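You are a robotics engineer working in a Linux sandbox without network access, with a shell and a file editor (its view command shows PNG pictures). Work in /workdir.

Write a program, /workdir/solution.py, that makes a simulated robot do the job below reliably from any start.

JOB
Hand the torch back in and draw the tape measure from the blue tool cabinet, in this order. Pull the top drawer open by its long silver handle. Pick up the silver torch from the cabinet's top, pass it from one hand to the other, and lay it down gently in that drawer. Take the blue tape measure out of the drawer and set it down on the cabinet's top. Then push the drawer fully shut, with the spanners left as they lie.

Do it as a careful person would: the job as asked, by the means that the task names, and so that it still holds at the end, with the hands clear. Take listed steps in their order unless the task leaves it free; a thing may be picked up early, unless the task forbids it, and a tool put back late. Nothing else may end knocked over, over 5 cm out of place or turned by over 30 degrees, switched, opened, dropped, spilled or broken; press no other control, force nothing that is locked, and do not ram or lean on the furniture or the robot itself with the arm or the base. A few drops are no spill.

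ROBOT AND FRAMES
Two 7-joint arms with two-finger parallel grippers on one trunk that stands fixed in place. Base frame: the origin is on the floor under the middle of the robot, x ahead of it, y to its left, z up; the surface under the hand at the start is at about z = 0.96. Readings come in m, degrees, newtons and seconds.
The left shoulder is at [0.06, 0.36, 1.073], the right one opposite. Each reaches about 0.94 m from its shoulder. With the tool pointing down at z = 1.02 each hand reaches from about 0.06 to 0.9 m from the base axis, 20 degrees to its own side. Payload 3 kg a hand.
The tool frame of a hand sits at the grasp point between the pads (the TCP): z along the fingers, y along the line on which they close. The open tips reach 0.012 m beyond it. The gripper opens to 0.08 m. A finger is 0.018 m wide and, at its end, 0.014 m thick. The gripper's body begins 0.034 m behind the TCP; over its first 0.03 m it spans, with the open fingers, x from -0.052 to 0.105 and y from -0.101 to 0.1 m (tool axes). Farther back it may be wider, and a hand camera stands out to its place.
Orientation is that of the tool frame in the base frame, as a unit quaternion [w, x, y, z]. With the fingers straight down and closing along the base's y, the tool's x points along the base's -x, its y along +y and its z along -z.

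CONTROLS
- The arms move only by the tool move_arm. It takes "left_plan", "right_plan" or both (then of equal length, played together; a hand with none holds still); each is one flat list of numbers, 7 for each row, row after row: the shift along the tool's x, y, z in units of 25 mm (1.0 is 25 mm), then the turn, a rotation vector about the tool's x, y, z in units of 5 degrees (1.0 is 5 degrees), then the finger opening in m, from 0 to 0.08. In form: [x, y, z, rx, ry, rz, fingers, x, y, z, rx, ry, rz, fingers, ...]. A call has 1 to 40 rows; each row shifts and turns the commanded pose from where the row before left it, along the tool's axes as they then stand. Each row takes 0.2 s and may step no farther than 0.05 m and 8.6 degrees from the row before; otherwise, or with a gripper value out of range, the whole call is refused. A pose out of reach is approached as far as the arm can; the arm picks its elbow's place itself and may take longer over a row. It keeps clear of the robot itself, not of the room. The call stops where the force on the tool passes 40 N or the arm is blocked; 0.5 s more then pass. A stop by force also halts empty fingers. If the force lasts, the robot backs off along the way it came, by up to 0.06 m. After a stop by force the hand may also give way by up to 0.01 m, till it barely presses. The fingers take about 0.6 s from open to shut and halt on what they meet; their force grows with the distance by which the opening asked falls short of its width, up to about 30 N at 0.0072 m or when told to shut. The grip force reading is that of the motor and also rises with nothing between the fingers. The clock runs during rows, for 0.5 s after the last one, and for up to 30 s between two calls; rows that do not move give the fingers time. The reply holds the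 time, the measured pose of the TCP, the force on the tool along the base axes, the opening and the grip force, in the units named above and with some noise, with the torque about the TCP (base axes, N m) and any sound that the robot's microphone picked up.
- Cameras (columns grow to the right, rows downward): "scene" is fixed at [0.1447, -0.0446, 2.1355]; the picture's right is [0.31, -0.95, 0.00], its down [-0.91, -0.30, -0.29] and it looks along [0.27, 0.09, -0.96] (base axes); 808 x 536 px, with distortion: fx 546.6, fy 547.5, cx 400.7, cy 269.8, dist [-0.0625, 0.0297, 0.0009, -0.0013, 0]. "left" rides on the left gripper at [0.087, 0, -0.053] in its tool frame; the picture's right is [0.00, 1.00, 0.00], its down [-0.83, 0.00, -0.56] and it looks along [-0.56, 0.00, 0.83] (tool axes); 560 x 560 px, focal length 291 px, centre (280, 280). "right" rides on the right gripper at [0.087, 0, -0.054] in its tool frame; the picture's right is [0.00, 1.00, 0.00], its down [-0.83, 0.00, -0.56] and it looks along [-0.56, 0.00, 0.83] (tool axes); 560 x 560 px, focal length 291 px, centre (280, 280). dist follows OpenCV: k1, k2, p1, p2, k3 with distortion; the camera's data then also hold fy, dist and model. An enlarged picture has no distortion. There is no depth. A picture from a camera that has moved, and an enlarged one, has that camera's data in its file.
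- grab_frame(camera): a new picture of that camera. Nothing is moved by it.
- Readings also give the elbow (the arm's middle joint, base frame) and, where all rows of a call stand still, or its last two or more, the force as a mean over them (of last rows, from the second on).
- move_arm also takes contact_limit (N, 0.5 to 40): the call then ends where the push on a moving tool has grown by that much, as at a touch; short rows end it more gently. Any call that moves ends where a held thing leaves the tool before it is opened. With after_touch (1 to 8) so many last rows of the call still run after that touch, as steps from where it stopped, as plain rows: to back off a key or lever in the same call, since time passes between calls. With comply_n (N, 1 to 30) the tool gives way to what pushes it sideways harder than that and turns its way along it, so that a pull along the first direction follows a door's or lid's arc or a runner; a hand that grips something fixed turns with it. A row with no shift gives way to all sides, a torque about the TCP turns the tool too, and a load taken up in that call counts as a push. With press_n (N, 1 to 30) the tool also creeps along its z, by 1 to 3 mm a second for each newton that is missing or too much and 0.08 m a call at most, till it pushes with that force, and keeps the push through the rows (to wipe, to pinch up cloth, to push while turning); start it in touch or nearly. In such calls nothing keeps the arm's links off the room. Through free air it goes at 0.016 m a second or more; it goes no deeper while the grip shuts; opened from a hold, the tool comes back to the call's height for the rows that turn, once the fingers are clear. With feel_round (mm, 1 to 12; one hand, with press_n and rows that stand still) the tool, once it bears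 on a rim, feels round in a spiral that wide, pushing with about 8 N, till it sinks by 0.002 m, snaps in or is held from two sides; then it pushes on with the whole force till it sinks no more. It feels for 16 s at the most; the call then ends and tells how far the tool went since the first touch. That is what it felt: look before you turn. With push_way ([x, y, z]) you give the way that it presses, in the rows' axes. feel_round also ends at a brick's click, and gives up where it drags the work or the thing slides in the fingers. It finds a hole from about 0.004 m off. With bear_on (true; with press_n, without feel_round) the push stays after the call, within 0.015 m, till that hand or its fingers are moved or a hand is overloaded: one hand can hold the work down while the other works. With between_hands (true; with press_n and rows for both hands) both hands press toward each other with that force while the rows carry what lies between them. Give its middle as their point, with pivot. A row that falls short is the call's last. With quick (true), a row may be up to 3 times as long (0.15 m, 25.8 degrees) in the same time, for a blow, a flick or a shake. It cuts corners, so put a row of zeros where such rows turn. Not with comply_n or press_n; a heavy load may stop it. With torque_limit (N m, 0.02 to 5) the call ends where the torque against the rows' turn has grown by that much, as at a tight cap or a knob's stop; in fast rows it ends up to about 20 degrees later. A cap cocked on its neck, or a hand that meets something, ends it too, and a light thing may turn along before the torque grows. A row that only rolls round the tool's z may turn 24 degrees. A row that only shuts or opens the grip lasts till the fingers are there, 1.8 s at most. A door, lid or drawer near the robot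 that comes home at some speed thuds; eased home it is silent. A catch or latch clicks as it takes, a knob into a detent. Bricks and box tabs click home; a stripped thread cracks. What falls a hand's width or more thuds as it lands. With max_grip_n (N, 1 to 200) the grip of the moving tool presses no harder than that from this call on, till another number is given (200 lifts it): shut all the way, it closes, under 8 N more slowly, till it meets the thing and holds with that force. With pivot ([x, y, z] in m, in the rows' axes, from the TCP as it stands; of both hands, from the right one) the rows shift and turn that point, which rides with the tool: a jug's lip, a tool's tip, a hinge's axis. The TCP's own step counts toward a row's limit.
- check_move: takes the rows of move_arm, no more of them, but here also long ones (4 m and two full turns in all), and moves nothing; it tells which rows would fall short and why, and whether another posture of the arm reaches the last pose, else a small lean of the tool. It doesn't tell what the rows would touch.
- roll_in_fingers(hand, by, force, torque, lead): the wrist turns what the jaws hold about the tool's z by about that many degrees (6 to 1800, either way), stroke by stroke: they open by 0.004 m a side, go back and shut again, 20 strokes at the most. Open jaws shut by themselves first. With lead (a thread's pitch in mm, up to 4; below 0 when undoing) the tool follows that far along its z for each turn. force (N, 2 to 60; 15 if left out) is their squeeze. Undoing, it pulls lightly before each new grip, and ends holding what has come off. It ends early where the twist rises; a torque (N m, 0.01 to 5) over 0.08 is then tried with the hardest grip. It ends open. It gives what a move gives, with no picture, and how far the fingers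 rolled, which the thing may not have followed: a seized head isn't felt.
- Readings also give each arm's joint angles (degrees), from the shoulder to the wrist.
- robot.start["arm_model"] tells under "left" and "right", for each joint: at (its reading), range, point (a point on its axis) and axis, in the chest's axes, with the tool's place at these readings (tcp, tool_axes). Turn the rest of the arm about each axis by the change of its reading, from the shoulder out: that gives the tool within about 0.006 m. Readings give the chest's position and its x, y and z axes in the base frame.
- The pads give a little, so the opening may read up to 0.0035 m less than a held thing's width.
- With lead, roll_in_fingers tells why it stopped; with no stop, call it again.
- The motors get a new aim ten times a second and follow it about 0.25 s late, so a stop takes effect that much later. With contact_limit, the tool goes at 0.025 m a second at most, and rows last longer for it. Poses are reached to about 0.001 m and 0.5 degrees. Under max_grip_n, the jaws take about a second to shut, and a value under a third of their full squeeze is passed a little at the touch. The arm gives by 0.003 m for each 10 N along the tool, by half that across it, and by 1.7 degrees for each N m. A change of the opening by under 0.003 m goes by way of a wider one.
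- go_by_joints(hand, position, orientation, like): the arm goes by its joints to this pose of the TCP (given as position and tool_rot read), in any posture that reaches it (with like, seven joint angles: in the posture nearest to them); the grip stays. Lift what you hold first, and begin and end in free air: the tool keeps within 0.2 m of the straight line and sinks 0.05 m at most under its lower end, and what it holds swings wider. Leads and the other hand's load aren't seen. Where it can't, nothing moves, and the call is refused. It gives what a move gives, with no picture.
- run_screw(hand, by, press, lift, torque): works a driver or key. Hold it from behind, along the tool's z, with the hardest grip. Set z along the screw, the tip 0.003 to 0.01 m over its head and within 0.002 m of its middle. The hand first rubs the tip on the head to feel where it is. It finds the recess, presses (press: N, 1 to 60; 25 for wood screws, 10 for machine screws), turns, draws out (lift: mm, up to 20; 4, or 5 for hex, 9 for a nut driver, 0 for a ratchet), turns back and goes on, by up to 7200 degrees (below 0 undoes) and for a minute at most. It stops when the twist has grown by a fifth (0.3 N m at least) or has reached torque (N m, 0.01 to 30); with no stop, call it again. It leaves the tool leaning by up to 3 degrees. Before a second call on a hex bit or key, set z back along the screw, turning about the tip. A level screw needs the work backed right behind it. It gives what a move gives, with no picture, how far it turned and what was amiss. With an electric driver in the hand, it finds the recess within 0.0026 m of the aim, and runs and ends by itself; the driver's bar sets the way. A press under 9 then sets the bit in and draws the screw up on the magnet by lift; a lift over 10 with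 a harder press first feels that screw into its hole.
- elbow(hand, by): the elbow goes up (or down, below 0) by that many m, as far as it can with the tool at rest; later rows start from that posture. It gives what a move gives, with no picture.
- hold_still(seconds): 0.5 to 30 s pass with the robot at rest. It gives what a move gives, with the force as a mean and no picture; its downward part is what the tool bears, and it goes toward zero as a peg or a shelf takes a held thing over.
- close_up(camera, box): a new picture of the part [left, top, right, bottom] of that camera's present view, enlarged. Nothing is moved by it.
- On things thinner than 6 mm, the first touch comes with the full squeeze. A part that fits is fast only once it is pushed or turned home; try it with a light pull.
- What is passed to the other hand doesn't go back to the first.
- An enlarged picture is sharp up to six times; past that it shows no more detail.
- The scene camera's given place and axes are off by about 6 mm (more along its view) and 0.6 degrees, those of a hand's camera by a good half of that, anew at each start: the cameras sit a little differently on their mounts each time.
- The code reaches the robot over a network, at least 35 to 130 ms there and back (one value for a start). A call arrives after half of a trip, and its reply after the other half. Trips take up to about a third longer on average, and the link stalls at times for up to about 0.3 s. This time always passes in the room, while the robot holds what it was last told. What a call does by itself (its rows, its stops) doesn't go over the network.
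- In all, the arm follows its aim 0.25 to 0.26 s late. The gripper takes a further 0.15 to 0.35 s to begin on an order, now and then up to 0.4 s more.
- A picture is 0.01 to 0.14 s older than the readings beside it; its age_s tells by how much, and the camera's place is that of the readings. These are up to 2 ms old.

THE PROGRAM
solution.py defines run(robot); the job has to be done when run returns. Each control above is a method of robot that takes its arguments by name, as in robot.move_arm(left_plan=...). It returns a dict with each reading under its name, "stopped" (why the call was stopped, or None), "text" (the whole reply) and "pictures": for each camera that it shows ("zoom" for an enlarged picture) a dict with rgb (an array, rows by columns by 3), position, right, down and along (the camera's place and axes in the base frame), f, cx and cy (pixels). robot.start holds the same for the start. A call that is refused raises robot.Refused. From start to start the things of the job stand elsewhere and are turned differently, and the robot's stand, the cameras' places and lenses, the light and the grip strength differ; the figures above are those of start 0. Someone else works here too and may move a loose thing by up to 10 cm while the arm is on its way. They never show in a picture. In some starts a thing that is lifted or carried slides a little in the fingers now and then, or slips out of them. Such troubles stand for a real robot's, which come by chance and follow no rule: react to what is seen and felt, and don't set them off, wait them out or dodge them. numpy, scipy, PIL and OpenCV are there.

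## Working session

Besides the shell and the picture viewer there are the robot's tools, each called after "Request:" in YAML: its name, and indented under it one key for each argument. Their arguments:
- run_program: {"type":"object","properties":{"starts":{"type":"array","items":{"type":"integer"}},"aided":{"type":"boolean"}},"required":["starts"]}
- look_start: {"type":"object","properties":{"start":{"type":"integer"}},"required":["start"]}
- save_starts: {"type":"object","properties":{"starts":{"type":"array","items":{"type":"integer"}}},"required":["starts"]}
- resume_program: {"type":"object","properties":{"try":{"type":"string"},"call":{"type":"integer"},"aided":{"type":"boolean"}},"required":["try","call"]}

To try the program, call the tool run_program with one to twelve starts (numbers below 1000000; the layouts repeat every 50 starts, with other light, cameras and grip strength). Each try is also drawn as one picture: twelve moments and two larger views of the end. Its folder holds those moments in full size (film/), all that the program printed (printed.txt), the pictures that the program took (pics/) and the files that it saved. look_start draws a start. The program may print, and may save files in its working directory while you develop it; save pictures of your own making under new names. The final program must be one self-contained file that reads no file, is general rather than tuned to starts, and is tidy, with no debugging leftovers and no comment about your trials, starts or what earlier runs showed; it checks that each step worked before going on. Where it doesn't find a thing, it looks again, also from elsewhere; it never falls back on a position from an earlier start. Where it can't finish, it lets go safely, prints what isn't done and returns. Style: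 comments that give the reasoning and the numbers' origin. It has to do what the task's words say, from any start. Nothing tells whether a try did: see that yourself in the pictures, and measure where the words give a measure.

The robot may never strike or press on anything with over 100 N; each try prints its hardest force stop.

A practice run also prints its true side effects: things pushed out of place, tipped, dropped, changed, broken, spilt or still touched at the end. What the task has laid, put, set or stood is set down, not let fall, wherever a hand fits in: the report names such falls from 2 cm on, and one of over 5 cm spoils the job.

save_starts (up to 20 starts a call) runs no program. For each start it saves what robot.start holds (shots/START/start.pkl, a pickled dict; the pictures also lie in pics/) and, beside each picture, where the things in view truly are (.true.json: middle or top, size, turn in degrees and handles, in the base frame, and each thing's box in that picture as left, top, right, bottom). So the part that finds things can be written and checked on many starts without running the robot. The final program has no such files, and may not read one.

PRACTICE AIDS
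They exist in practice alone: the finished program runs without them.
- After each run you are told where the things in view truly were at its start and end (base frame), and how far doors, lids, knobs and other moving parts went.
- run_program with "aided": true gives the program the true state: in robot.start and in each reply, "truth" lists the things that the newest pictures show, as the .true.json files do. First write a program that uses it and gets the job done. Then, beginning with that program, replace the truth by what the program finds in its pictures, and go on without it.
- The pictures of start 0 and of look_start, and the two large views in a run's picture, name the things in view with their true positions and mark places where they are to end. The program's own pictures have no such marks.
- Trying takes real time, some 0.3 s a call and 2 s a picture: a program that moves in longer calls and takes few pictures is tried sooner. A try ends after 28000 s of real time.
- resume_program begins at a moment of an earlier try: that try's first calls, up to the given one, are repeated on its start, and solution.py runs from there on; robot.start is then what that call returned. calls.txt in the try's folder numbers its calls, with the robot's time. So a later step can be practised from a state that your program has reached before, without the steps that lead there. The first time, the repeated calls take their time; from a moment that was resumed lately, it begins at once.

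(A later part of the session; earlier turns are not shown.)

```bash
cd /workdir; python3 -c "
import pickle,json
for i in range(36):
    s=pickle.load(open(f'shots/{i}/start.pkl','rb'))
    th={}
    for c in ['scene','left','right']:
        for t in json.load(open(f'shots/{i}/pics/000_{c}.true.json'))['things']:
            th[t['name']]=t
    print(i,s['left_position'],s['right_position'],s['left_tool_rot'],s['right_tool_rot'],s['chest position'], s['pictures']['scene']['position'])
    for n,t in th.items():
        print('    ',n,{k:v for k,v in t.items() if k not in ('name','box','tilt','moves','now')})
"
```

```text
0 [0.5035, 0.2176, 1.2438] [0.448, -0.1862, 1.2816] [0.0, 0.0, 1.0, 0.0] [0.0, 0.0, 1.0, 0.0] [0.0001, -0.0002, 1.0729] [ 0.1447 -0.0446  2.1355]
     top tool cabinet drawer {'centre': [0.571, 0.01, 0.872], 'handles': [[0.408, 0.01, 0.912]], 'axis': [-1.0, 0.0, 0.0], 'shut_open': [0.0, 0.375]}
     torch {'centre': [0.739, 0.178, 0.982], 'size': [0.167, 0.044, 0.044], 'yaw': -106.0, 'foot_top_z': [0.96, 1.004], 'handles': [[0.745, 0.2, 0.978]]}
     tool cabinet top {'top': [0.67, 0.01, 0.96], 'size': [0.656, 0.436], 'yaw': -90.0}
     oil can {'centre': [0.57, -0.23, 1.053], 'size': [0.186, 0.078, 0.186], 'yaw': -80.0, 'foot_top_z': [0.96, 1.146], 'handles': [[0.586, -0.32, 1.02]]}
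     measuring jug {'centre': [0.8, -0.23, 1.032], 'size': [0.173, 0.12, 0.145], 'yaw': -60.0, 'foot_top_z': [0.96, 1.105], 'handles': [[0.84, -0.3, 1.04]]}
1 [0.498, 0.235, 1.2318] [0.6366, -0.2611, 1.2623] [0.0, 0.0, 1.0, 0.0] [0.0, 0.0, 1.0, 0.0] [0.0, 0.0, 1.0729] [ 1.2141 -0.0142  1.8452]
     top tool cabinet drawer {'centre': [0.671, 0.01, 0.872], 'handles': [[0.508, 0.01, 0.912]], 'axis': [-1.0, 0.0, 0.0], 'shut_open': [0.0, 0.375]}
     torch {'centre': [0.663, 0.101, 0.982], 'size': [0.167, 0.044, 0.044], 'yaw': -20.0, 'foot_top_z': [0.96, 1.004], 'handles': [[0.641, 0.108, 0.978]]}
     tool cabinet top {'top': [0.77, 0.01, 0.96], 'size': [0.656, 0.436], 'yaw': -90.0}
     oil can {'centre': [0.67, -0.24, 1.053], 'size': [0.186, 0.078, 0.186], 'yaw': -80.0, 'foot_top_z': [0.96, 1.146], 'handles': [[0.686, -0.33, 1.02]]}
     measuring jug {'centre': [0.9, -0.23, 1.032], 'size': [0.173, 0.12, 0.145], 'yaw': -60.0, 'foot_top_z': [0.96, 1.105], 'handles': [[0.94, -0.3, 1.04]]}
2 [0.5017, 0.2736, 1.1964] [0.5638, -0.228, 1.2774] [0.0, 0.0, 1.0, 0.0] [0.0, 0.0, 1.0, 0.0] [-0.0002, 0.0001, 1.073] [ 1.1044 -0.0062  1.8543]
     top tool cabinet drawer {'centre': [0.571, -0.04, 0.872], 'handles': [[0.408, -0.04, 0.912]], 'axis': [-1.0, 0.0, 0.0], 'shut_open': [0.0, 0.375]}
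     torch {'centre': [0.692, 0.149, 0.982], 'size': [0.167, 0.044, 0.044], 'yaw': 158.0, 'foot_top_z': [0.96, 1.004], 'handles': [[0.714, 0.141, 0.978]]}
     tool cabinet top {'top': [0.67, -0.04, 0.96], 'size': [0.656, 0.436], 'yaw': -90.0}
     oil can {'centre': [0.57, -0.19, 1.053], 'size': [0.186, 0.078, 0.186], 'yaw': -80.0, 'foot_top_z': [0.96, 1.146], 'handles': [[0.586, -0.28, 1.02]]}
     measuring jug {'centre': [0.8, -0.28, 1.032], 'size': [0.173, 0.12, 0.145], 'yaw': -60.0, 'foot_top_z': [0.96, 1.105], 'handles': [[0.84, -0.35, 1.04]]}
3 [0.6053, 0.2746, 1.2204] [0.5783, -0.1364, 1.2849] [0.0, 0.0, 1.0, 0.0] [0.0, 0.0, 1.0, 0.0] [0.0002, 0.0001, 1.073] [1.2218 0.3099 1.7172]
     top tool cabinet drawer {'centre': [0.621, 0.01, 0.872], 'handles': [[0.458, 0.01, 0.912]], 'axis': [-1.0, 0.0, 0.0], 'shut_open': [0.0, 0.375]}
     torch {'centre': [0.672, 0.206, 0.982], 'size': [0.167, 0.044, 0.044], 'yaw': -86.0, 'foot_top_z': [0.96, 1.004], 'handles': [[0.67, 0.229, 0.978]]}
     tool cabinet top {'top': [0.72, 0.01, 0.96], 'size': [0.656, 0.436], 'yaw': -90.0}
     oil can {'centre': [0.62, -0.133, 1.053], 'size': [0.186, 0.078, 0.186], 'yaw': -80.0, 'foot_top_z': [0.96, 1.146], 'handles': [[0.636, -0.223, 1.02]]}
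     measuring jug {'centre': [0.85, -0.23, 1.032], 'size': [0.173, 0.12, 0.145], 'yaw': -60.0, 'foot_top_z': [0.96, 1.105], 'handles': [[0.89, -0.3, 1.04]]}
4 [0.5094, 0.3415, 1.1982] [0.6345, -0.1906, 1.2335] [0.0, 0.0, 1.0, 0.0] [0.0, 0.0, 1.0, 0.0] [-0.0001, 0.0001, 1.073] [1.0189 0.412  1.8927]
     top tool cabinet drawer {'centre': [0.621, 0.06, 0.872], 'handles': [[0.458, 0.06, 0.912]], 'axis': [-1.0, 0.0, 0.0], 'shut_open': [0.0, 0.375]}
     torch {'centre': [0.779, 0.157, 0.982], 'size': [0.167, 0.044, 0.044], 'yaw': -65.0, 'foot_top_z': [0.96, 1.004], 'handles': [[0.769, 0.178, 0.978]]}
     tool cabinet top {'top': [0.72, 0.06, 0.96], 'size': [0.656, 0.436], 'yaw': -90.0}
     oil can {'centre': [0.62, -0.194, 1.053], 'size': [0.186, 0.078, 0.186], 'yaw': -80.0, 'foot_top_z': [0.96, 1.146], 'handles': [[0.636, -0.284, 1.02]]}
     measuring jug {'centre': [0.85, -0.18, 1.032], 'size': [0.173, 0.12, 0.145], 'yaw': -60.0, 'foot_top_z': [0.96, 1.105], 'handles': [[0.89, -0.25, 1.04]]}
5 [0.4788, 0.233, 1.1847] [0.5794, -0.2667, 1.2409] [0.0, 0.0, 1.0, 0.0] [0.0, 0.0, 1.0, 0.0] [0.0001, 0.0001, 1.073] [1.0934 0.5422 2.1874]
     top tool cabinet drawer {'centre': [0.621, -0.04, 0.872], 'handles': [[0.458, -0.04, 0.912]], 'axis': [-1.0, 0.0, 0.0], 'shut_open': [0.0, 0.375]}
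     torch {'centre': [0.642, 0.213, 0.982], 'size': [0.167, 0.044, 0.044], 'yaw': 12.0, 'foot_top_z': [0.96, 1.004], 'handles': [[0.619, 0.208, 0.978]]}
     tool cabinet top {'top': [0.72, -0.04, 0.96], 'size': [0.656, 0.436], 'yaw': -90.0}
     oil can {'centre': [0.552, -0.23, 1.053], 'size': [0.186, 0.078, 0.186], 'yaw': -80.0, 'foot_top_z': [0.96, 1.146], 'handles': [[0.568, -0.32, 1.02]]}
     measuring jug {'centre': [0.85, -0.28, 1.032], 'size': [0.173, 0.12, 0.145], 'yaw': -60.0, 'foot_top_z': [0.96, 1.105], 'handles': [[0.89, -0.35, 1.04]]}
6 [0.5438, 0.2143, 1.2632] [0.4841, -0.1751, 1.2241] [0.0, 0.0, 1.0, 0.0] [0.0, 0.0, 1.0, 0.0] [0.0, -0.0, 1.073] [1.0898 0.319  1.9442]
     top tool cabinet drawer {'centre': [0.771, -0.04, 0.872], 'handles': [[0.608, -0.04, 0.912]], 'axis': [-1.0, 0.0, 0.0], 'shut_open': [0.0, 0.375]}
     torch {'centre': [0.824, 0.18, 0.982], 'size': [0.167, 0.044, 0.044], 'yaw': -143.0, 'foot_top_z': [0.96, 1.004], 'handles': [[0.842, 0.195, 0.978]]}
     tool cabinet top {'top': [0.87, -0.04, 0.96], 'size': [0.656, 0.436], 'yaw': -90.0}
     oil can {'centre': [0.722, -0.23, 1.053], 'size': [0.186, 0.078, 0.186], 'yaw': -80.0, 'foot_top_z': [0.96, 1.146], 'handles': [[0.738, -0.32, 1.02]]}
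7 [0.5308, 0.2297, 1.2397] [0.4892, -0.1563, 1.2823] [0.0, 0.0, 1.0, 0.0] [0.0, 0.0, 1.0, 0.0] [0.0001, 0.0001, 1.0731] [1.0452 0.2718 1.9067]
     top tool cabinet drawer {'centre': [0.621, 0.01, 0.872], 'handles': [[0.458, 0.01, 0.912]], 'axis': [-1.0, 0.0, 0.0], 'shut_open': [0.0, 0.375]}
     torch {'centre': [0.767, 0.26, 0.982], 'size': [0.167, 0.044, 0.044], 'yaw': -28.0, 'foot_top_z': [0.96, 1.004], 'handles': [[0.746, 0.27, 0.978]]}
     tool cabinet top {'top': [0.72, 0.01, 0.96], 'size': [0.656, 0.436], 'yaw': -90.0}
     oil can {'centre': [0.62, -0.114, 1.053], 'size': [0.186, 0.078, 0.186], 'yaw': -80.0, 'foot_top_z': [0.96, 1.146], 'handles': [[0.636, -0.204, 1.02]]}
     measuring jug {'centre': [0.85, -0.23, 1.032], 'size': [0.173, 0.12, 0.145], 'yaw': -60.0, 'foot_top_z': [0.96, 1.105], 'handles': [[0.89, -0.3, 1.04]]}
8 [0.6024, 0.3189, 1.2209] [0.5657, -0.1625, 1.2023] [0.0, 0.0, 1.0, 0.0] [0.0, 0.0, 1.0, 0.0] [0.0, -0.0, 1.0731] [1.1799 0.2831 2.2239]
     top tool cabinet drawer {'centre': [0.571, 0.06, 0.872], 'handles': [[0.408, 0.06, 0.912]], 'axis': [-1.0, 0.0, 0.0], 'shut_open': [0.0, 0.375]}
     torch {'centre': [0.764, 0.035, 0.982], 'size': [0.167, 0.044, 0.044], 'yaw': -119.0, 'foot_top_z': [0.96, 1.004], 'handles': [[0.775, 0.056, 0.978]]}
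     tool cabinet top {'top': [0.67, 0.06, 0.96], 'size': [0.656, 0.436], 'yaw': -90.0}
     oil can {'centre': [0.57, -0.178, 1.053], 'size': [0.186, 0.078, 0.186], 'yaw': -80.0, 'foot_top_z': [0.96, 1.146], 'handles': [[0.586, -0.268, 1.02]]}
     measuring jug {'centre': [0.8, -0.18, 1.032], 'size': [0.173, 0.12, 0.145], 'yaw': -60.0, 'foot_top_z': [0.96, 1.105], 'handles': [[0.84, -0.25, 1.04]]}
9 [0.6231, 0.2514, 1.244] [0.6207, -0.3189, 1.2468] [0.0, 0.0, 1.0, 0.0] [0.0, 0.0, 1.0, 0.0] [-0.0001, 0.0002, 1.073] [ 1.4829 -0.1402  2.0046]
     top tool cabinet drawer {'centre': [0.621, 0.01, 0.872], 'handles': [[0.458, 0.01, 0.912]], 'axis': [-1.0, 0.0, 0.0], 'shut_open': [0.0, 0.375]}
     torch {'centre': [0.815, 0.11, 0.982], 'size': [0.167, 0.044, 0.044], 'yaw': -146.0, 'foot_top_z': [0.96, 1.004], 'handles': [[0.834, 0.124, 0.978]]}
     tool cabinet top {'top': [0.72, 0.01, 0.96], 'size': [0.656, 0.436], 'yaw': -90.0}
     oil can {'centre': [0.62, -0.112, 1.053], 'size': [0.186, 0.078, 0.186], 'yaw': -80.0, 'foot_top_z': [0.96, 1.146], 'handles': [[0.636, -0.202, 1.02]]}
     measuring jug {'centre': [0.85, -0.23, 1.032], 'size': [0.173, 0.12, 0.145], 'yaw': -60.0, 'foot_top_z': [0.96, 1.105], 'handles': [[0.89, -0.3, 1.04]]}
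10 [0.4738, 0.105, 1.2032] [0.459, -0.3166, 1.2815] [0.0, 0.0, 1.0, 0.0] [0.0, 0.0, 1.0, 0.0] [0.0, -0.0001, 1.0729] [ 1.1347 -0.5057  1.6621]
     top tool cabinet drawer {'centre': [0.571, -0.04, 0.872], 'handles': [[0.408, -0.04, 0.912]], 'axis': [-1.0, 0.0, 0.0], 'shut_open': [0.0, 0.375]}
     torch {'centre': [0.669, 0.054, 0.982], 'size': [0.167, 0.044, 0.044], 'yaw': -93.0, 'foot_top_z': [0.96, 1.004], 'handles': [[0.67, 0.077, 0.978]]}
     tool cabinet top {'top': [0.67, -0.04, 0.96], 'size': [0.656, 0.436], 'yaw': -90.0}
     oil can {'centre': [0.57, -0.285, 1.053], 'size': [0.186, 0.078, 0.186], 'yaw': -80.0, 'foot_top_z': [0.96, 1.146], 'handles': [[0.586, -0.375, 1.02]]}
     measuring jug {'centre': [0.8, -0.28, 1.032], 'size': [0.173, 0.12, 0.145], 'yaw': -60.0, 'foot_top_z': [0.96, 1.105], 'handles': [[0.84, -0.35, 1.04]]}
11 [0.499, 0.2688, 1.2233] [0.6035, -0.2373, 1.2802] [0.0, 0.0, 1.0, 0.0] [0.0, 0.0, 1.0, 0.0] [0.0, 0.0001, 1.0729] [1.0718 0.0589 1.8838]
     top tool cabinet drawer {'centre': [0.571, 0.01, 0.872], 'handles': [[0.408, 0.01, 0.912]], 'axis': [-1.0, 0.0, 0.0], 'shut_open': [0.0, 0.375]}
     torch {'centre': [0.537, 0.186, 0.982], 'size': [0.167, 0.044, 0.044], 'yaw': 43.0, 'foot_top_z': [0.96, 1.004], 'handles': [[0.52, 0.17, 0.978]]}
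     tool cabinet top {'top': [0.67, 0.01, 0.96], 'size': [0.656, 0.436], 'yaw': -90.0}
     oil can {'centre': [0.614, -0.18, 1.053], 'size': [0.186, 0.078, 0.186], 'yaw': -80.0, 'foot_top_z': [0.96, 1.146], 'handles': [[0.63, -0.27, 1.02]]}
     measuring jug {'centre': [0.8, -0.23, 1.032], 'size': [0.173, 0.12, 0.145], 'yaw': -60.0, 'foot_top_z': [0.96, 1.105], 'handles': [[0.84, -0.3, 1.04]]}
12 [0.5853, 0.3248, 1.2317] [0.6297, -0.2398, 1.2162] [0.0, 0.0, 1.0, 0.0] [0.0, 0.0, 1.0, 0.0] [-0.0, 0.0, 1.0731] [ 0.964  -0.6785  1.6796]
     top tool cabinet drawer {'centre': [0.671, 0.06, 0.872], 'handles': [[0.508, 0.06, 0.912]], 'axis': [-1.0, 0.0, 0.0], 'shut_open': [0.0, 0.375]}
     torch {'centre': [0.737, 0.165, 0.982], 'size': [0.167, 0.044, 0.044], 'yaw': 156.0, 'foot_top_z': [0.96, 1.004], 'handles': [[0.759, 0.156, 0.978]]}
     tool cabinet top {'top': [0.77, 0.06, 0.96], 'size': [0.656, 0.436], 'yaw': -90.0}
     oil can {'centre': [0.72, -0.13, 1.053], 'size': [0.186, 0.078, 0.186], 'yaw': -80.0, 'foot_top_z': [0.96, 1.146], 'handles': [[0.736, -0.22, 1.02]]}
     measuring jug {'centre': [0.9, -0.18, 1.032], 'size': [0.173, 0.12, 0.145], 'yaw': -60.0, 'foot_top_z': [0.96, 1.105], 'handles': [[0.94, -0.25, 1.04]]}
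13 [0.536, 0.2127, 1.2885] [0.4634, -0.1437, 1.2654] [0.0, 0.0, 1.0, 0.0] [0.0, 0.0, 1.0, 0.0] [0.0001, 0.0, 1.0729] [ 0.8762 -0.9405  2.0595]
     top tool cabinet drawer {'centre': [0.671, 0.01, 0.872], 'handles': [[0.508, 0.01, 0.912]], 'axis': [-1.0, 0.0, 0.0], 'shut_open': [0.0, 0.375]}
     torch {'centre': [0.691, 0.266, 0.982], 'size': [0.167, 0.044, 0.044], 'yaw': -36.0, 'foot_top_z': [0.96, 1.004], 'handles': [[0.672, 0.279, 0.978]]}
     tool cabinet top {'top': [0.77, 0.01, 0.96], 'size': [0.656, 0.436], 'yaw': -90.0}
     oil can {'centre': [0.601, -0.18, 1.053], 'size': [0.186, 0.078, 0.186], 'yaw': -80.0, 'foot_top_z': [0.96, 1.146], 'handles': [[0.617, -0.27, 1.02]]}
14 [0.4416, 0.3271, 1.2616] [0.4822, -0.052, 1.2764] [0.0, 0.0, 1.0, 0.0] [0.0, 0.0, 1.0, 0.0] [-0.0, 0.0, 1.0731] [0.9851 0.81   2.121 ]
     top tool cabinet drawer {'centre': [0.521, 0.11, 0.872], 'handles': [[0.358, 0.11, 0.912]], 'axis': [-1.0, 0.0, 0.0], 'shut_open': [0.0, 0.375]}
     torch {'centre': [0.489, 0.325, 0.982], 'size': [0.167, 0.044, 0.044], 'yaw': 100.0, 'foot_top_z': [0.96, 1.004], 'handles': [[0.494, 0.302, 0.978]]}
     tool cabinet top {'top': [0.62, 0.11, 0.96], 'size': [0.656, 0.436], 'yaw': -90.0}
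     oil can {'centre': [0.52, -0.038, 1.053], 'size': [0.186, 0.078, 0.186], 'yaw': -80.0, 'foot_top_z': [0.96, 1.146], 'handles': [[0.536, -0.128, 1.02]]}
     measuring jug {'centre': [0.75, -0.13, 1.032], 'size': [0.173, 0.12, 0.145], 'yaw': -60.0, 'foot_top_z': [0.96, 1.105], 'handles': [[0.79, -0.2, 1.04]]}
15 [0.6237, 0.1529, 1.2184] [0.5025, -0.234, 1.1944] [0.0, 0.0, 1.0, 0.0] [0.0, 0.0, 1.0, 0.0] [0.0, 0.0002, 1.073] [ 1.6217 -0.1314  1.8233]
     top tool cabinet drawer {'centre': [0.621, -0.04, 0.872], 'handles': [[0.458, -0.04, 0.912]], 'axis': [-1.0, 0.0, 0.0], 'shut_open': [0.0, 0.375]}
     torch {'centre': [0.873, 0.17, 0.982], 'size': [0.167, 0.044, 0.044], 'yaw': 115.0, 'foot_top_z': [0.96, 1.004], 'handles': [[0.884, 0.149, 0.978]]}
     tool cabinet top {'top': [0.72, -0.04, 0.96], 'size': [0.656, 0.436], 'yaw': -90.0}
     oil can {'centre': [0.67, -0.23, 1.053], 'size': [0.186, 0.078, 0.186], 'yaw': -80.0, 'foot_top_z': [0.96, 1.146], 'handles': [[0.686, -0.32, 1.02]]}
     measuring jug {'centre': [0.85, -0.28, 1.032], 'size': [0.173, 0.12, 0.145], 'yaw': -60.0, 'foot_top_z': [0.96, 1.105], 'handles': [[0.89, -0.35, 1.04]]}
16 [0.5598, 0.31, 1.1977] [0.619, -0.1501, 1.2546] [0.0, 0.0, 1.0, 0.0] [0.0, 0.0, 1.0, 0.0] [0.0001, 0.0001, 1.073] [ 0.852  -0.7402  1.6492]
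     top tool cabinet drawer {'centre': [0.621, 0.06, 0.872], 'handles': [[0.458, 0.06, 0.912]], 'axis': [-1.0, 0.0, 0.0], 'shut_open': [0.0, 0.375]}
     torch {'centre': [0.664, 0.2, 0.982], 'size': [0.167, 0.044, 0.044], 'yaw': -144.0, 'foot_top_z': [0.96, 1.004], 'handles': [[0.682, 0.214, 0.978]]}
     tool cabinet top {'top': [0.72, 0.06, 0.96], 'size': [0.656, 0.436], 'yaw': -90.0}
     oil can {'centre': [0.62, -0.076, 1.053], 'size': [0.186, 0.078, 0.186], 'yaw': -80.0, 'foot_top_z': [0.96, 1.146], 'handles': [[0.636, -0.166, 1.02]]}
     measuring jug {'centre': [0.85, -0.18, 1.032], 'size': [0.173, 0.12, 0.145], 'yaw': -60.0, 'foot_top_z': [0.96, 1.105], 'handles': [[0.89, -0.25, 1.04]]}
17 [0.6415, 0.1791, 1.2099] [0.6353, -0.2648, 1.2138] [0.0, 0.0, 1.0, 0.0] [0.0, 0.0, 1.0, 0.0] [-0.0, 0.0, 1.073] [ 1.5235 -0.1185  1.8873]
     torch {'centre': [0.586, 0.09, 0.982], 'size': [0.167, 0.044, 0.044], 'yaw': 35.0, 'foot_top_z': [0.96, 1.004], 'handles': [[0.567, 0.076, 0.978]]}
     tool cabinet top {'top': [0.67, -0.04, 0.96], 'size': [0.656, 0.436], 'yaw': -90.0}
     oil can {'centre': [0.57, -0.278, 1.053], 'size': [0.186, 0.078, 0.186], 'yaw': -80.0, 'foot_top_z': [0.96, 1.146], 'handles': [[0.586, -0.368, 1.02]]}
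     measuring jug {'centre': [0.8, -0.28, 1.032], 'size': [0.173, 0.12, 0.145], 'yaw': -60.0, 'foot_top_z': [0.96, 1.105], 'handles': [[0.84, -0.35, 1.04]]}
18 [0.5625, 0.3347, 1.2741] [0.5489, -0.1622, 1.2347] [0.0, 0.0, 1.0, 0.0] [0.0, 0.0, 1.0, 0.0] [0.0, 0.0, 1.0731] [ 1.3043 -0.1053  1.6645]
     top tool cabinet drawer {'centre': [0.621, 0.01, 0.872], 'handles': [[0.458, 0.01, 0.912]], 'axis': [-1.0, 0.0, 0.0], 'shut_open': [0.0, 0.375]}
     torch {'centre': [0.712, 0.138, 0.982], 'size': [0.167, 0.044, 0.044], 'yaw': -24.0, 'foot_top_z': [0.96, 1.004], 'handles': [[0.691, 0.147, 0.978]]}
     tool cabinet top {'top': [0.72, 0.01, 0.96], 'size': [0.656, 0.436], 'yaw': -90.0}
     oil can {'centre': [0.62, -0.116, 1.053], 'size': [0.186, 0.078, 0.186], 'yaw': -80.0, 'foot_top_z': [0.96, 1.146], 'handles': [[0.636, -0.206, 1.02]]}
     measuring jug {'centre': [0.85, -0.23, 1.032], 'size': [0.173, 0.12, 0.145], 'yaw': -60.0, 'foot_top_z': [0.96, 1.105], 'handles': [[0.89, -0.3, 1.04]]}
19 [0.5182, 0.4216, 1.1954] [0.4798, -0.0727, 1.2899] [0.0, 0.0, 1.0, 0.0] [0.0, 0.0, 1.0, 0.0] [0.0, 0.0001, 1.0731] [ 0.2199 -1.0149  1.9115]
     top tool cabinet drawer {'centre': [0.721, 0.11, 0.872], 'handles': [[0.558, 0.11, 0.912]], 'axis': [-1.0, 0.0, 0.0], 'shut_open': [0.0, 0.375]}
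     torch {'centre': [0.889, 0.233, 0.982], 'size': [0.167, 0.044, 0.044], 'yaw': -164.0, 'foot_top_z': [0.96, 1.004], 'handles': [[0.911, 0.24, 0.978]]}
     tool cabinet top {'top': [0.82, 0.11, 0.96], 'size': [0.656, 0.436], 'yaw': -90.0}
     oil can {'centre': [0.769, -0.08, 1.053], 'size': [0.186, 0.078, 0.186], 'yaw': -80.0, 'foot_top_z': [0.96, 1.146], 'handles': [[0.785, -0.17, 1.02]]}
20 [0.4996, 0.1361, 1.1888] [0.5979, -0.3354, 1.2405] [0.0, 0.0, 1.0, 0.0] [0.0, 0.0, 1.0, 0.0] [-0.0003, 0.0001, 1.0729] [ 1.5041 -0.0166  1.9919]
     top tool cabinet drawer {'centre': [0.621, -0.04, 0.872], 'handles': [[0.458, -0.04, 0.912]], 'axis': [-1.0, 0.0, 0.0], 'shut_open': [0.0, 0.375]}
     torch {'centre': [0.603, 0.101, 0.982], 'size': [0.167, 0.044, 0.044], 'yaw': 46.0, 'foot_top_z': [0.96, 1.004], 'handles': [[0.587, 0.084, 0.978]]}
     tool cabinet top {'top': [0.72, -0.04, 0.96], 'size': [0.656, 0.436], 'yaw': -90.0}
     oil can {'centre': [0.62, -0.19, 1.053], 'size': [0.186, 0.078, 0.186], 'yaw': -80.0, 'foot_top_z': [0.96, 1.146], 'handles': [[0.636, -0.28, 1.02]]}
     measuring jug {'centre': [0.85, -0.28, 1.032], 'size': [0.173, 0.12, 0.145], 'yaw': -60.0, 'foot_top_z': [0.96, 1.105], 'handles': [[0.89, -0.35, 1.04]]}
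21 [0.5255, 0.3093, 1.1875] [0.4697, -0.1221, 1.2489] [0.0, 0.0, 1.0, 0.0] [0.0, 0.0, 1.0, 0.0] [0.0002, 0.0002, 1.0731] [ 1.3383 -0.1843  1.649 ]
     top tool cabinet drawer {'centre': [0.671, 0.06, 0.872], 'handles': [[0.508, 0.06, 0.912]], 'axis': [-1.0, 0.0, 0.0], 'shut_open': [0.0, 0.375]}
     torch {'centre': [0.65, 0.345, 0.982], 'size': [0.167, 0.044, 0.044], 'yaw': -14.0, 'foot_top_z': [0.96, 1.004], 'handles': [[0.627, 0.35, 0.978]]}
     tool cabinet top {'top': [0.77, 0.06, 0.96], 'size': [0.656, 0.436], 'yaw': -90.0}
     oil can {'centre': [0.612, -0.13, 1.053], 'size': [0.186, 0.078, 0.186], 'yaw': -80.0, 'foot_top_z': [0.96, 1.146], 'handles': [[0.628, -0.22, 1.02]]}
22 [0.5304, 0.2282, 1.2849] [0.4747, -0.2849, 1.2449] [0.0, 0.0, 1.0, 0.0] [0.0, 0.0, 1.0, 0.0] [0.0, 0.0, 1.073] [1.0823 0.2078 1.8812]
     top tool cabinet drawer {'centre': [0.621, -0.04, 0.872], 'handles': [[0.458, -0.04, 0.912]], 'axis': [-1.0, 0.0, 0.0], 'shut_open': [0.0, 0.375]}
     torch {'centre': [0.796, 0.055, 0.982], 'size': [0.167, 0.044, 0.044], 'yaw': -118.0, 'foot_top_z': [0.96, 1.004], 'handles': [[0.806, 0.076, 0.978]]}
     tool cabinet top {'top': [0.72, -0.04, 0.96], 'size': [0.656, 0.436], 'yaw': -90.0}
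     oil can {'centre': [0.671, -0.23, 1.053], 'size': [0.186, 0.078, 0.186], 'yaw': -80.0, 'foot_top_z': [0.96, 1.146], 'handles': [[0.687, -0.32, 1.02]]}
     measuring jug {'centre': [0.85, -0.28, 1.032], 'size': [0.173, 0.12, 0.145], 'yaw': -60.0, 'foot_top_z': [0.96, 1.105], 'handles': [[0.89, -0.35, 1.04]]}
23 [0.6438, 0.2566, 1.2464] [0.5059, -0.2516, 1.199] [0.0, 0.0, 1.0, 0.0] [0.0, 0.0, 1.0, 0.0] [-0.0001, 0.0001, 1.0729] [ 1.3019 -0.0031  2.1481]
     top tool cabinet drawer {'centre': [0.571, -0.04, 0.872], 'handles': [[0.408, -0.04, 0.912]], 'axis': [-1.0, 0.0, 0.0], 'shut_open': [0.0, 0.375]}
     torch {'centre': [0.731, 0.157, 0.982], 'size': [0.167, 0.044, 0.044], 'yaw': 168.0, 'foot_top_z': [0.96, 1.004], 'handles': [[0.754, 0.153, 0.978]]}
     tool cabinet top {'top': [0.67, -0.04, 0.96], 'size': [0.656, 0.436], 'yaw': -90.0}
     oil can {'centre': [0.501, -0.23, 1.053], 'size': [0.186, 0.078, 0.186], 'yaw': -80.0, 'foot_top_z': [0.96, 1.146], 'handles': [[0.517, -0.32, 1.02]]}
     measuring jug {'centre': [0.8, -0.28, 1.032], 'size': [0.173, 0.12, 0.145], 'yaw': -60.0, 'foot_top_z': [0.96, 1.105], 'handles': [[0.84, -0.35, 1.04]]}
24 [0.5668, 0.1907, 1.2787] [0.518, -0.2419, 1.2562] [0.0, 0.001, 1.0, 0.0] [0.0, 0.0, 1.0, 0.0] [-0.0001, 0.0001, 1.0732] [0.7002 0.7741 1.7232]
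     top tool cabinet drawer {'centre': [0.621, -0.04, 0.872], 'handles': [[0.458, -0.04, 0.912]], 'axis': [-1.0, 0.0, 0.0], 'shut_open': [0.0, 0.375]}
     torch {'centre': [0.689, 0.064, 0.982], 'size': [0.167, 0.044, 0.044], 'yaw': 33.0, 'foot_top_z': [0.96, 1.004], 'handles': [[0.67, 0.05, 0.978]]}
     tool cabinet top {'top': [0.72, -0.04, 0.96], 'size': [0.656, 0.436], 'yaw': -90.0}
     oil can {'centre': [0.62, -0.297, 1.053], 'size': [0.186, 0.078, 0.186], 'yaw': -80.0, 'foot_top_z': [0.96, 1.146], 'handles': [[0.636, -0.387, 1.02]]}
     measuring jug {'centre': [0.85, -0.28, 1.032], 'size': [0.173, 0.12, 0.145], 'yaw': -60.0, 'foot_top_z': [0.96, 1.105], 'handles': [[0.89, -0.35, 1.04]]}
25 [0.4965, 0.2366, 1.2831] [0.5473, -0.2468, 1.2814] [0.0, 0.0, 1.0, 0.0] [0.0, 0.0, 1.0, 0.0] [-0.0001, 0.0, 1.073] [ 1.4647 -0.3349  1.9109]
     top tool cabinet drawer {'centre': [0.571, 0.01, 0.872], 'handles': [[0.408, 0.01, 0.912]], 'axis': [-1.0, 0.0, 0.0], 'shut_open': [0.0, 0.375]}
     torch {'centre': [0.592, 0.175, 0.982], 'size': [0.167, 0.044, 0.044], 'yaw': -44.0, 'foot_top_z': [0.96, 1.004], 'handles': [[0.575, 0.19, 0.978]]}
     tool cabinet top {'top': [0.67, 0.01, 0.96], 'size': [0.656, 0.436], 'yaw': -90.0}
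     oil can {'centre': [0.537, -0.18, 1.053], 'size': [0.186, 0.078, 0.186], 'yaw': -80.0, 'foot_top_z': [0.96, 1.146], 'handles': [[0.553, -0.27, 1.02]]}
     measuring jug {'centre': [0.8, -0.23, 1.032], 'size': [0.173, 0.12, 0.145], 'yaw': -60.0, 'foot_top_z': [0.96, 1.105], 'handles': [[0.84, -0.3, 1.04]]}
26 [0.5126, 0.2608, 1.2546] [0.4925, -0.1953, 1.2246] [0.0, 0.0, 1.0, 0.0] [0.0, 0.0, 1.0, 0.0] [-0.0, 0.0, 1.073] [1.1819 0.1059 1.8214]
     top tool cabinet drawer {'centre': [0.621, 0.01, 0.872], 'handles': [[0.458, 0.01, 0.912]], 'axis': [-1.0, 0.0, 0.0], 'shut_open': [0.0, 0.375]}
     torch {'centre': [0.65, 0.135, 0.982], 'size': [0.167, 0.044, 0.044], 'yaw': -125.0, 'foot_top_z': [0.96, 1.004], 'handles': [[0.663, 0.154, 0.978]]}
     tool cabinet top {'top': [0.72, 0.01, 0.96], 'size': [0.656, 0.436], 'yaw': -90.0}
     oil can {'centre': [0.62, -0.145, 1.053], 'size': [0.186, 0.078, 0.186], 'yaw': -80.0, 'foot_top_z': [0.96, 1.146], 'handles': [[0.636, -0.235, 1.02]]}
     measuring jug {'centre': [0.85, -0.23, 1.032], 'size': [0.173, 0.12, 0.145], 'yaw': -60.0, 'foot_top_z': [0.96, 1.105], 'handles': [[0.89, -0.3, 1.04]]}
27 [0.5576, 0.3029, 1.2775] [0.6138, -0.1024, 1.2317] [0.0, 0.0, 1.0, 0.0] [0.0, 0.0, 1.0, 0.0] [-0.0001, 0.0001, 1.0731] [1.0849 0.3821 1.7842]
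     top tool cabinet drawer {'centre': [0.571, 0.01, 0.872], 'handles': [[0.408, 0.01, 0.912]], 'axis': [-1.0, 0.0, 0.0], 'shut_open': [0.0, 0.375]}
     torch {'centre': [0.568, 0.257, 0.982], 'size': [0.167, 0.044, 0.044], 'yaw': 101.0, 'foot_top_z': [0.96, 1.004], 'handles': [[0.573, 0.234, 0.978]]}
     tool cabinet top {'top': [0.67, 0.01, 0.96], 'size': [0.656, 0.436], 'yaw': -90.0}
     oil can {'centre': [0.631, -0.18, 1.053], 'size': [0.186, 0.078, 0.186], 'yaw': -80.0, 'foot_top_z': [0.96, 1.146], 'handles': [[0.647, -0.27, 1.02]]}
     measuring jug {'centre': [0.8, -0.23, 1.032], 'size': [0.173, 0.12, 0.145], 'yaw': -60.0, 'foot_top_z': [0.96, 1.105], 'handles': [[0.84, -0.3, 1.04]]}
28 [0.5789, 0.3188, 1.2268] [0.4846, -0.2252, 1.2848] [0.0, 0.0, 1.0, 0.0] [0.0, 0.0, 1.0, 0.0] [-0.0001, 0.0001, 1.073] [1.2017 0.3781 1.7069]
     top tool cabinet drawer {'centre': [0.621, 0.01, 0.872], 'handles': [[0.458, 0.01, 0.912]], 'axis': [-1.0, 0.0, 0.0], 'shut_open': [0.0, 0.375]}
     torch {'centre': [0.663, 0.208, 0.982], 'size': [0.167, 0.044, 0.044], 'yaw': -106.0, 'foot_top_z': [0.96, 1.004], 'handles': [[0.669, 0.231, 0.978]]}
     tool cabinet top {'top': [0.72, 0.01, 0.96], 'size': [0.656, 0.436], 'yaw': -90.0}
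     oil can {'centre': [0.62, -0.218, 1.053], 'size': [0.186, 0.078, 0.186], 'yaw': -80.0, 'foot_top_z': [0.96, 1.146], 'handles': [[0.636, -0.308, 1.02]]}
     measuring jug {'centre': [0.85, -0.23, 1.032], 'size': [0.173, 0.12, 0.145], 'yaw': -60.0, 'foot_top_z': [0.96, 1.105], 'handles': [[0.89, -0.3, 1.04]]}
29 [0.5849, 0.2977, 1.2208] [0.5047, -0.1889, 1.1834] [0.0, 0.0, 1.0, 0.0] [0.0, 0.0, 1.0, 0.0] [0.0, -0.0001, 1.0729] [ 1.252  -0.2837  1.7447]
     top tool cabinet drawer {'centre': [0.671, 0.01, 0.872], 'handles': [[0.508, 0.01, 0.912]], 'axis': [-1.0, 0.0, 0.0], 'shut_open': [0.0, 0.375]}
     torch {'centre': [0.672, 0.154, 0.982], 'size': [0.167, 0.044, 0.044], 'yaw': 86.0, 'foot_top_z': [0.96, 1.004], 'handles': [[0.671, 0.131, 0.978]]}
     tool cabinet top {'top': [0.77, 0.01, 0.96], 'size': [0.656, 0.436], 'yaw': -90.0}
     oil can {'centre': [0.67, -0.225, 1.053], 'size': [0.186, 0.078, 0.186], 'yaw': -80.0, 'foot_top_z': [0.96, 1.146], 'handles': [[0.686, -0.315, 1.02]]}
     measuring jug {'centre': [0.9, -0.23, 1.032], 'size': [0.173, 0.12, 0.145], 'yaw': -60.0, 'foot_top_z': [0.96, 1.105], 'handles': [[0.94, -0.3, 1.04]]}
30 [0.5844, 0.1274, 1.2353] [0.4197, -0.3753, 1.225] [0.0, 0.0, 1.0, 0.0] [0.0, 0.0, 1.0, 0.0] [0.0001, 0.0001, 1.0732] [ 0.954  -0.4241  1.9093]
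     top tool cabinet drawer {'centre': [0.517, -0.22, 0.872], 'handles': [[0.402, -0.105, 0.912]], 'axis': [-0.71, 0.71, 0.0], 'shut_open': [0.0, 0.375]}
     torch {'centre': [0.824, -0.123, 0.982], 'size': [0.167, 0.044, 0.044], 'yaw': -23.0, 'foot_top_z': [0.96, 1.005], 'handles': [[0.803, -0.115, 0.978]]}
     tool cabinet top {'top': [0.587, -0.29, 0.96], 'size': [0.656, 0.436], 'yaw': -135.0}
     oil can {'centre': [0.429, -0.401, 1.053], 'size': [0.186, 0.078, 0.186], 'yaw': -125.0, 'foot_top_z': [0.96, 1.146], 'handles': [[0.377, -0.475, 1.02]]}
     measuring jug {'centre': [0.509, -0.552, 1.032], 'size': [0.173, 0.12, 0.145], 'yaw': -105.0, 'foot_top_z': [0.96, 1.105], 'handles': [[0.488, -0.629, 1.04]]}
31 [0.4687, 0.1255, 1.2869] [0.488, -0.2262, 1.1834] [0.0, 0.0, 1.0, 0.0] [0.0, 0.0, 1.0, 0.0] [-0.0001, 0.0, 1.073] [0.7691 0.6558 1.8189]
     top tool cabinet drawer {'centre': [0.621, -0.04, 0.872], 'handles': [[0.458, -0.04, 0.912]], 'axis': [-1.0, 0.0, 0.0], 'shut_open': [0.0, 0.375]}
     torch {'centre': [0.755, 0.05, 0.982], 'size': [0.167, 0.044, 0.044], 'yaw': 72.0, 'foot_top_z': [0.96, 1.004], 'handles': [[0.749, 0.027, 0.978]]}
     tool cabinet top {'top': [0.72, -0.04, 0.96], 'size': [0.656, 0.436], 'yaw': -90.0}
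     oil can {'centre': [0.62, -0.262, 1.053], 'size': [0.186, 0.078, 0.186], 'yaw': -80.0, 'foot_top_z': [0.96, 1.146], 'handles': [[0.636, -0.352, 1.02]]}
     measuring jug {'centre': [0.85, -0.28, 1.032], 'size': [0.173, 0.12, 0.145], 'yaw': -60.0, 'foot_top_z': [0.96, 1.105], 'handles': [[0.89, -0.35, 1.04]]}
32 [0.4044, 0.3253, 1.2436] [0.4778, -0.0854, 1.2341] [0.0, 0.0, 1.0, 0.0] [0.0, 0.0, 1.0, 0.0] [0.0, 0.0, 1.073] [ 0.1889 -1.1361  1.8129]
     top tool cabinet drawer {'centre': [0.671, 0.06, 0.872], 'handles': [[0.508, 0.06, 0.912]], 'axis': [-1.0, 0.0, 0.0], 'shut_open': [0.0, 0.375]}
     torch {'centre': [0.712, 0.194, 0.982], 'size': [0.167, 0.044, 0.044], 'yaw': 26.0, 'foot_top_z': [0.96, 1.004], 'handles': [[0.692, 0.183, 0.978]]}
     tool cabinet top {'top': [0.77, 0.06, 0.96], 'size': [0.656, 0.436], 'yaw': -90.0}
     oil can {'centre': [0.633, -0.13, 1.053], 'size': [0.186, 0.078, 0.186], 'yaw': -80.0, 'foot_top_z': [0.96, 1.146], 'handles': [[0.649, -0.22, 1.02]]}
33 [0.4786, 0.3227, 1.2668] [0.5294, -0.114, 1.2216] [0.0, 0.0, 1.0, 0.0] [0.0, 0.0, 1.0, 0.0] [-0.0, 0.0, 1.073] [ 0.6109 -0.7313  1.7443]
     top tool cabinet drawer {'centre': [0.721, 0.11, 0.872], 'handles': [[0.558, 0.11, 0.912]], 'axis': [-1.0, 0.0, 0.0], 'shut_open': [0.0, 0.375]}
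     torch {'centre': [0.682, 0.247, 0.982], 'size': [0.167, 0.044, 0.044], 'yaw': -128.0, 'foot_top_z': [0.96, 1.004], 'handles': [[0.696, 0.266, 0.978]]}
     tool cabinet top {'top': [0.82, 0.11, 0.96], 'size': [0.656, 0.436], 'yaw': -90.0}
     oil can {'centre': [0.72, 0.019, 1.053], 'size': [0.186, 0.078, 0.186], 'yaw': -80.0, 'foot_top_z': [0.96, 1.146], 'handles': [[0.736, -0.071, 1.02]]}
34 [0.5789, 0.2222, 1.1918] [0.6445, -0.2694, 1.2317] [0.0, 0.0, 1.0, 0.0] [0.0, 0.0, 1.0, 0.0] [0.0001, -0.0002, 1.073] [ 1.2636 -0.3599  1.6198]
     top tool cabinet drawer {'centre': [0.621, 0.01, 0.872], 'handles': [[0.458, 0.01, 0.912]], 'axis': [-1.0, 0.0, 0.0], 'shut_open': [0.0, 0.375]}
     torch {'centre': [0.687, 0.297, 0.982], 'size': [0.167, 0.044, 0.044], 'yaw': 18.0, 'foot_top_z': [0.96, 1.004], 'handles': [[0.665, 0.289, 0.978]]}
     tool cabinet top {'top': [0.72, 0.01, 0.96], 'size': [0.656, 0.436], 'yaw': -90.0}
     oil can {'centre': [0.598, -0.18, 1.053], 'size': [0.186, 0.078, 0.186], 'yaw': -80.0, 'foot_top_z': [0.96, 1.146], 'handles': [[0.614, -0.27, 1.02]]}
     measuring jug {'centre': [0.85, -0.23, 1.032], 'size': [0.173, 0.12, 0.145], 'yaw': -60.0, 'foot_top_z': [0.96, 1.105], 'handles': [[0.89, -0.3, 1.04]]}
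35 [0.5979, 0.2814, 1.2823] [0.5123, -0.1504, 1.1928] [0.0, 0.0, 1.0, 0.0] [0.0, 0.0, 1.0, 0.0] [0.0, -0.0001, 1.073] [1.1934 0.3657 1.7243]
     top tool cabinet drawer {'centre': [0.621, 0.01, 0.872], 'handles': [[0.458, 0.01, 0.912]], 'axis': [-1.0, 0.0, 0.0], 'shut_open': [0.0, 0.375]}
     torch {'centre': [0.776, 0.088, 0.982], 'size': [0.167, 0.044, 0.044], 'yaw': -31.0, 'foot_top_z': [0.96, 1.004], 'handles': [[0.756, 0.099, 0.978]]}
     tool cabinet top {'top': [0.72, 0.01, 0.96], 'size': [0.656, 0.436], 'yaw': -90.0}
     oil can {'centre': [0.551, -0.18, 1.053], 'size': [0.186, 0.078, 0.186], 'yaw': -80.0, 'foot_top_z': [0.96, 1.146], 'handles': [[0.567, -0.27, 1.02]]}
     measuring jug {'centre': [0.85, -0.23, 1.032], 'size': [0.173, 0.12, 0.145], 'yaw': -60.0, 'foot_top_z': [0.96, 1.105], 'handles': [[0.89, -0.3, 1.04]]}
```

Request:
save_starts:
  starts: [36,37,38,39,40,41,42,43,44,45,46,47,48,49]

```text
shots/36: start.pkl, pics/000_scene.true.json, pics/000_right.true.json, pics/000_left.true.json
shots/37: start.pkl, pics/000_scene.true.json, pics/000_right.true.json, pics/000_left.true.json
shots/38: start.pkl, pics/000_scene.true.json, pics/000_right.true.json, pics/000_left.true.json
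shots/39: start.pkl, pics/000_scene.true.json, pics/000_right.true.json, pics/000_left.true.json
shots/40: start.pkl, pics/000_scene.true.json, pics/000_right.true.json, pics/000_left.true.json
shots/41: start.pkl, pics/000_scene.true.json, pics/000_right.true.json, pics/000_left.true.json
shots/42: start.pkl, pics/000_scene.true.json, pics/000_right.true.json, pics/000_left.true.json
shots/43: start.pkl, pics/000_scene.true.json, pics/000_right.true.json, pics/000_left.true.json
shots/44: start.pkl, pics/000_scene.true.json, pics/000_right.true.json, pics/000_left.true.json
shots/45: start.pkl, pics/000_scene.true.json, pics/000_right.true.json, pics/000_left.true.json
shots/46: start.pkl, pics/000_scene.true.json, pics/000_right.true.json, pics/000_left.true.json
shots/47: start.pkl, pics/000_scene.true.json, pics/000_right.true.json, pics/000_left.true.json
shots/48: start.pkl, pics/000_scene.true.json, pics/000_right.true.json, pics/000_left.true.json
shots/49: start.pkl, pics/000_scene.true.json, pics/000_right.true.json, pics/000_left.true.json
```

```bash
cd /workdir; mkdir -p dev; cat > dev/common.py <<'E'
import pickle,json,numpy as np
def load(i):
    s=pickle.load(open(f'/workdir/shots/{i}/start.pkl','rb'))
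    th={}
    for c in ['scene','left','right']:
        for t in json.load(open(f'/workdir/shots/{i}/pics/000_{c}.true.json'))['things']:
            th[t['name']]=t
    return s,th
E
cd dev; python3 -c "
from common import *
for i in range(36,50):
    s,th=load(i)
    print(i,th['tool cabinet top']['top'],th['tool cabinet top']['yaw'],'torch',th['torch']['centre'][:2],th['torch']['yaw'],'oil',th.get('oil can',{}).get('centre'),'jug',th.get('measuring jug',{}).get('centre'),[n for n in th if n not in ('torch','oil can','measuring jug','tool cabinet top','top tool cabinet drawer')])
import cv2
ims=[cv2.resize(load(i)[0]['pictures']['scene']['rgb'],(404,268),interpolation=cv2.INTER_AREA) for i in [1,2,3,4,5,6,9,10,12,13,14,15,19,30,32,33]]
cv2.imwrite('sheet.png',np.vstack([np.hstack(ims[r*4:r*4+4]) for r in range(4)])[...,::-1])
"
```

```text
36 [0.77, 0.01, 0.96] -90.0 torch [0.779, 0.05] 144.0 oil [0.67, -0.129, 1.053] jug None []
37 [0.72, 0.06, 0.96] -90.0 torch [0.656, -0.03] -24.0 oil [0.62, -0.201, 1.053] jug [0.85, -0.18, 1.032] []
38 [0.72, 0.06, 0.96] -90.0 torch [0.766, 0.142] -46.0 oil [0.62, -0.185, 1.053] jug [0.85, -0.18, 1.032] []
39 [0.82, 0.11, 0.96] -90.0 torch [0.911, 0.309] -110.0 oil [0.661, -0.08, 1.053] jug [0.95, -0.13, 1.032] []
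40 [0.72, 0.01, 0.96] -90.0 torch [0.663, 0.066] -160.0 oil [0.62, -0.138, 1.053] jug [0.85, -0.23, 1.032] []
41 [0.72, -0.09, 0.96] -90.0 torch [0.653, 0.166] 138.0 oil [0.551, -0.28, 1.053] jug [0.85, -0.33, 1.032] []
42 [0.72, 0.01, 0.96] -90.0 torch [0.599, 0.295] 16.0 oil [0.62, -0.246, 1.053] jug [0.85, -0.23, 1.032] []
43 [0.72, -0.04, 0.96] -90.0 torch [0.636, 0.131] -176.0 oil [0.649, -0.23, 1.053] jug [0.85, -0.28, 1.032] []
44 [0.72, -0.04, 0.96] -90.0 torch [0.55, 0.07] -115.0 oil [0.62, -0.195, 1.053] jug [0.85, -0.28, 1.032] []
45 [0.72, 0.01, 0.96] -90.0 torch [0.667, 0.065] -168.0 oil [0.62, -0.22, 1.053] jug [0.85, -0.23, 1.032] []
46 [0.77, -0.04, 0.96] -90.0 torch [0.651, 0.207] 111.0 oil [0.67, -0.171, 1.053] jug None []
47 [0.72, 0.01, 0.96] -90.0 torch [0.661, 0.082] 78.0 oil [0.579, -0.18, 1.053] jug [0.85, -0.23, 1.032] ['second tool cabinet drawer']
48 [0.573, 0.516, 0.96] -45.0 torch [0.525, 0.728] -103.0 oil [0.614, 0.333, 1.053] jug None []
49 [0.77, 0.01, 0.96] -90.0 torch [0.868, 0.133] 72.0 oil [0.727, -0.18, 1.053] jug [0.9, -0.23, 1.032] []
```

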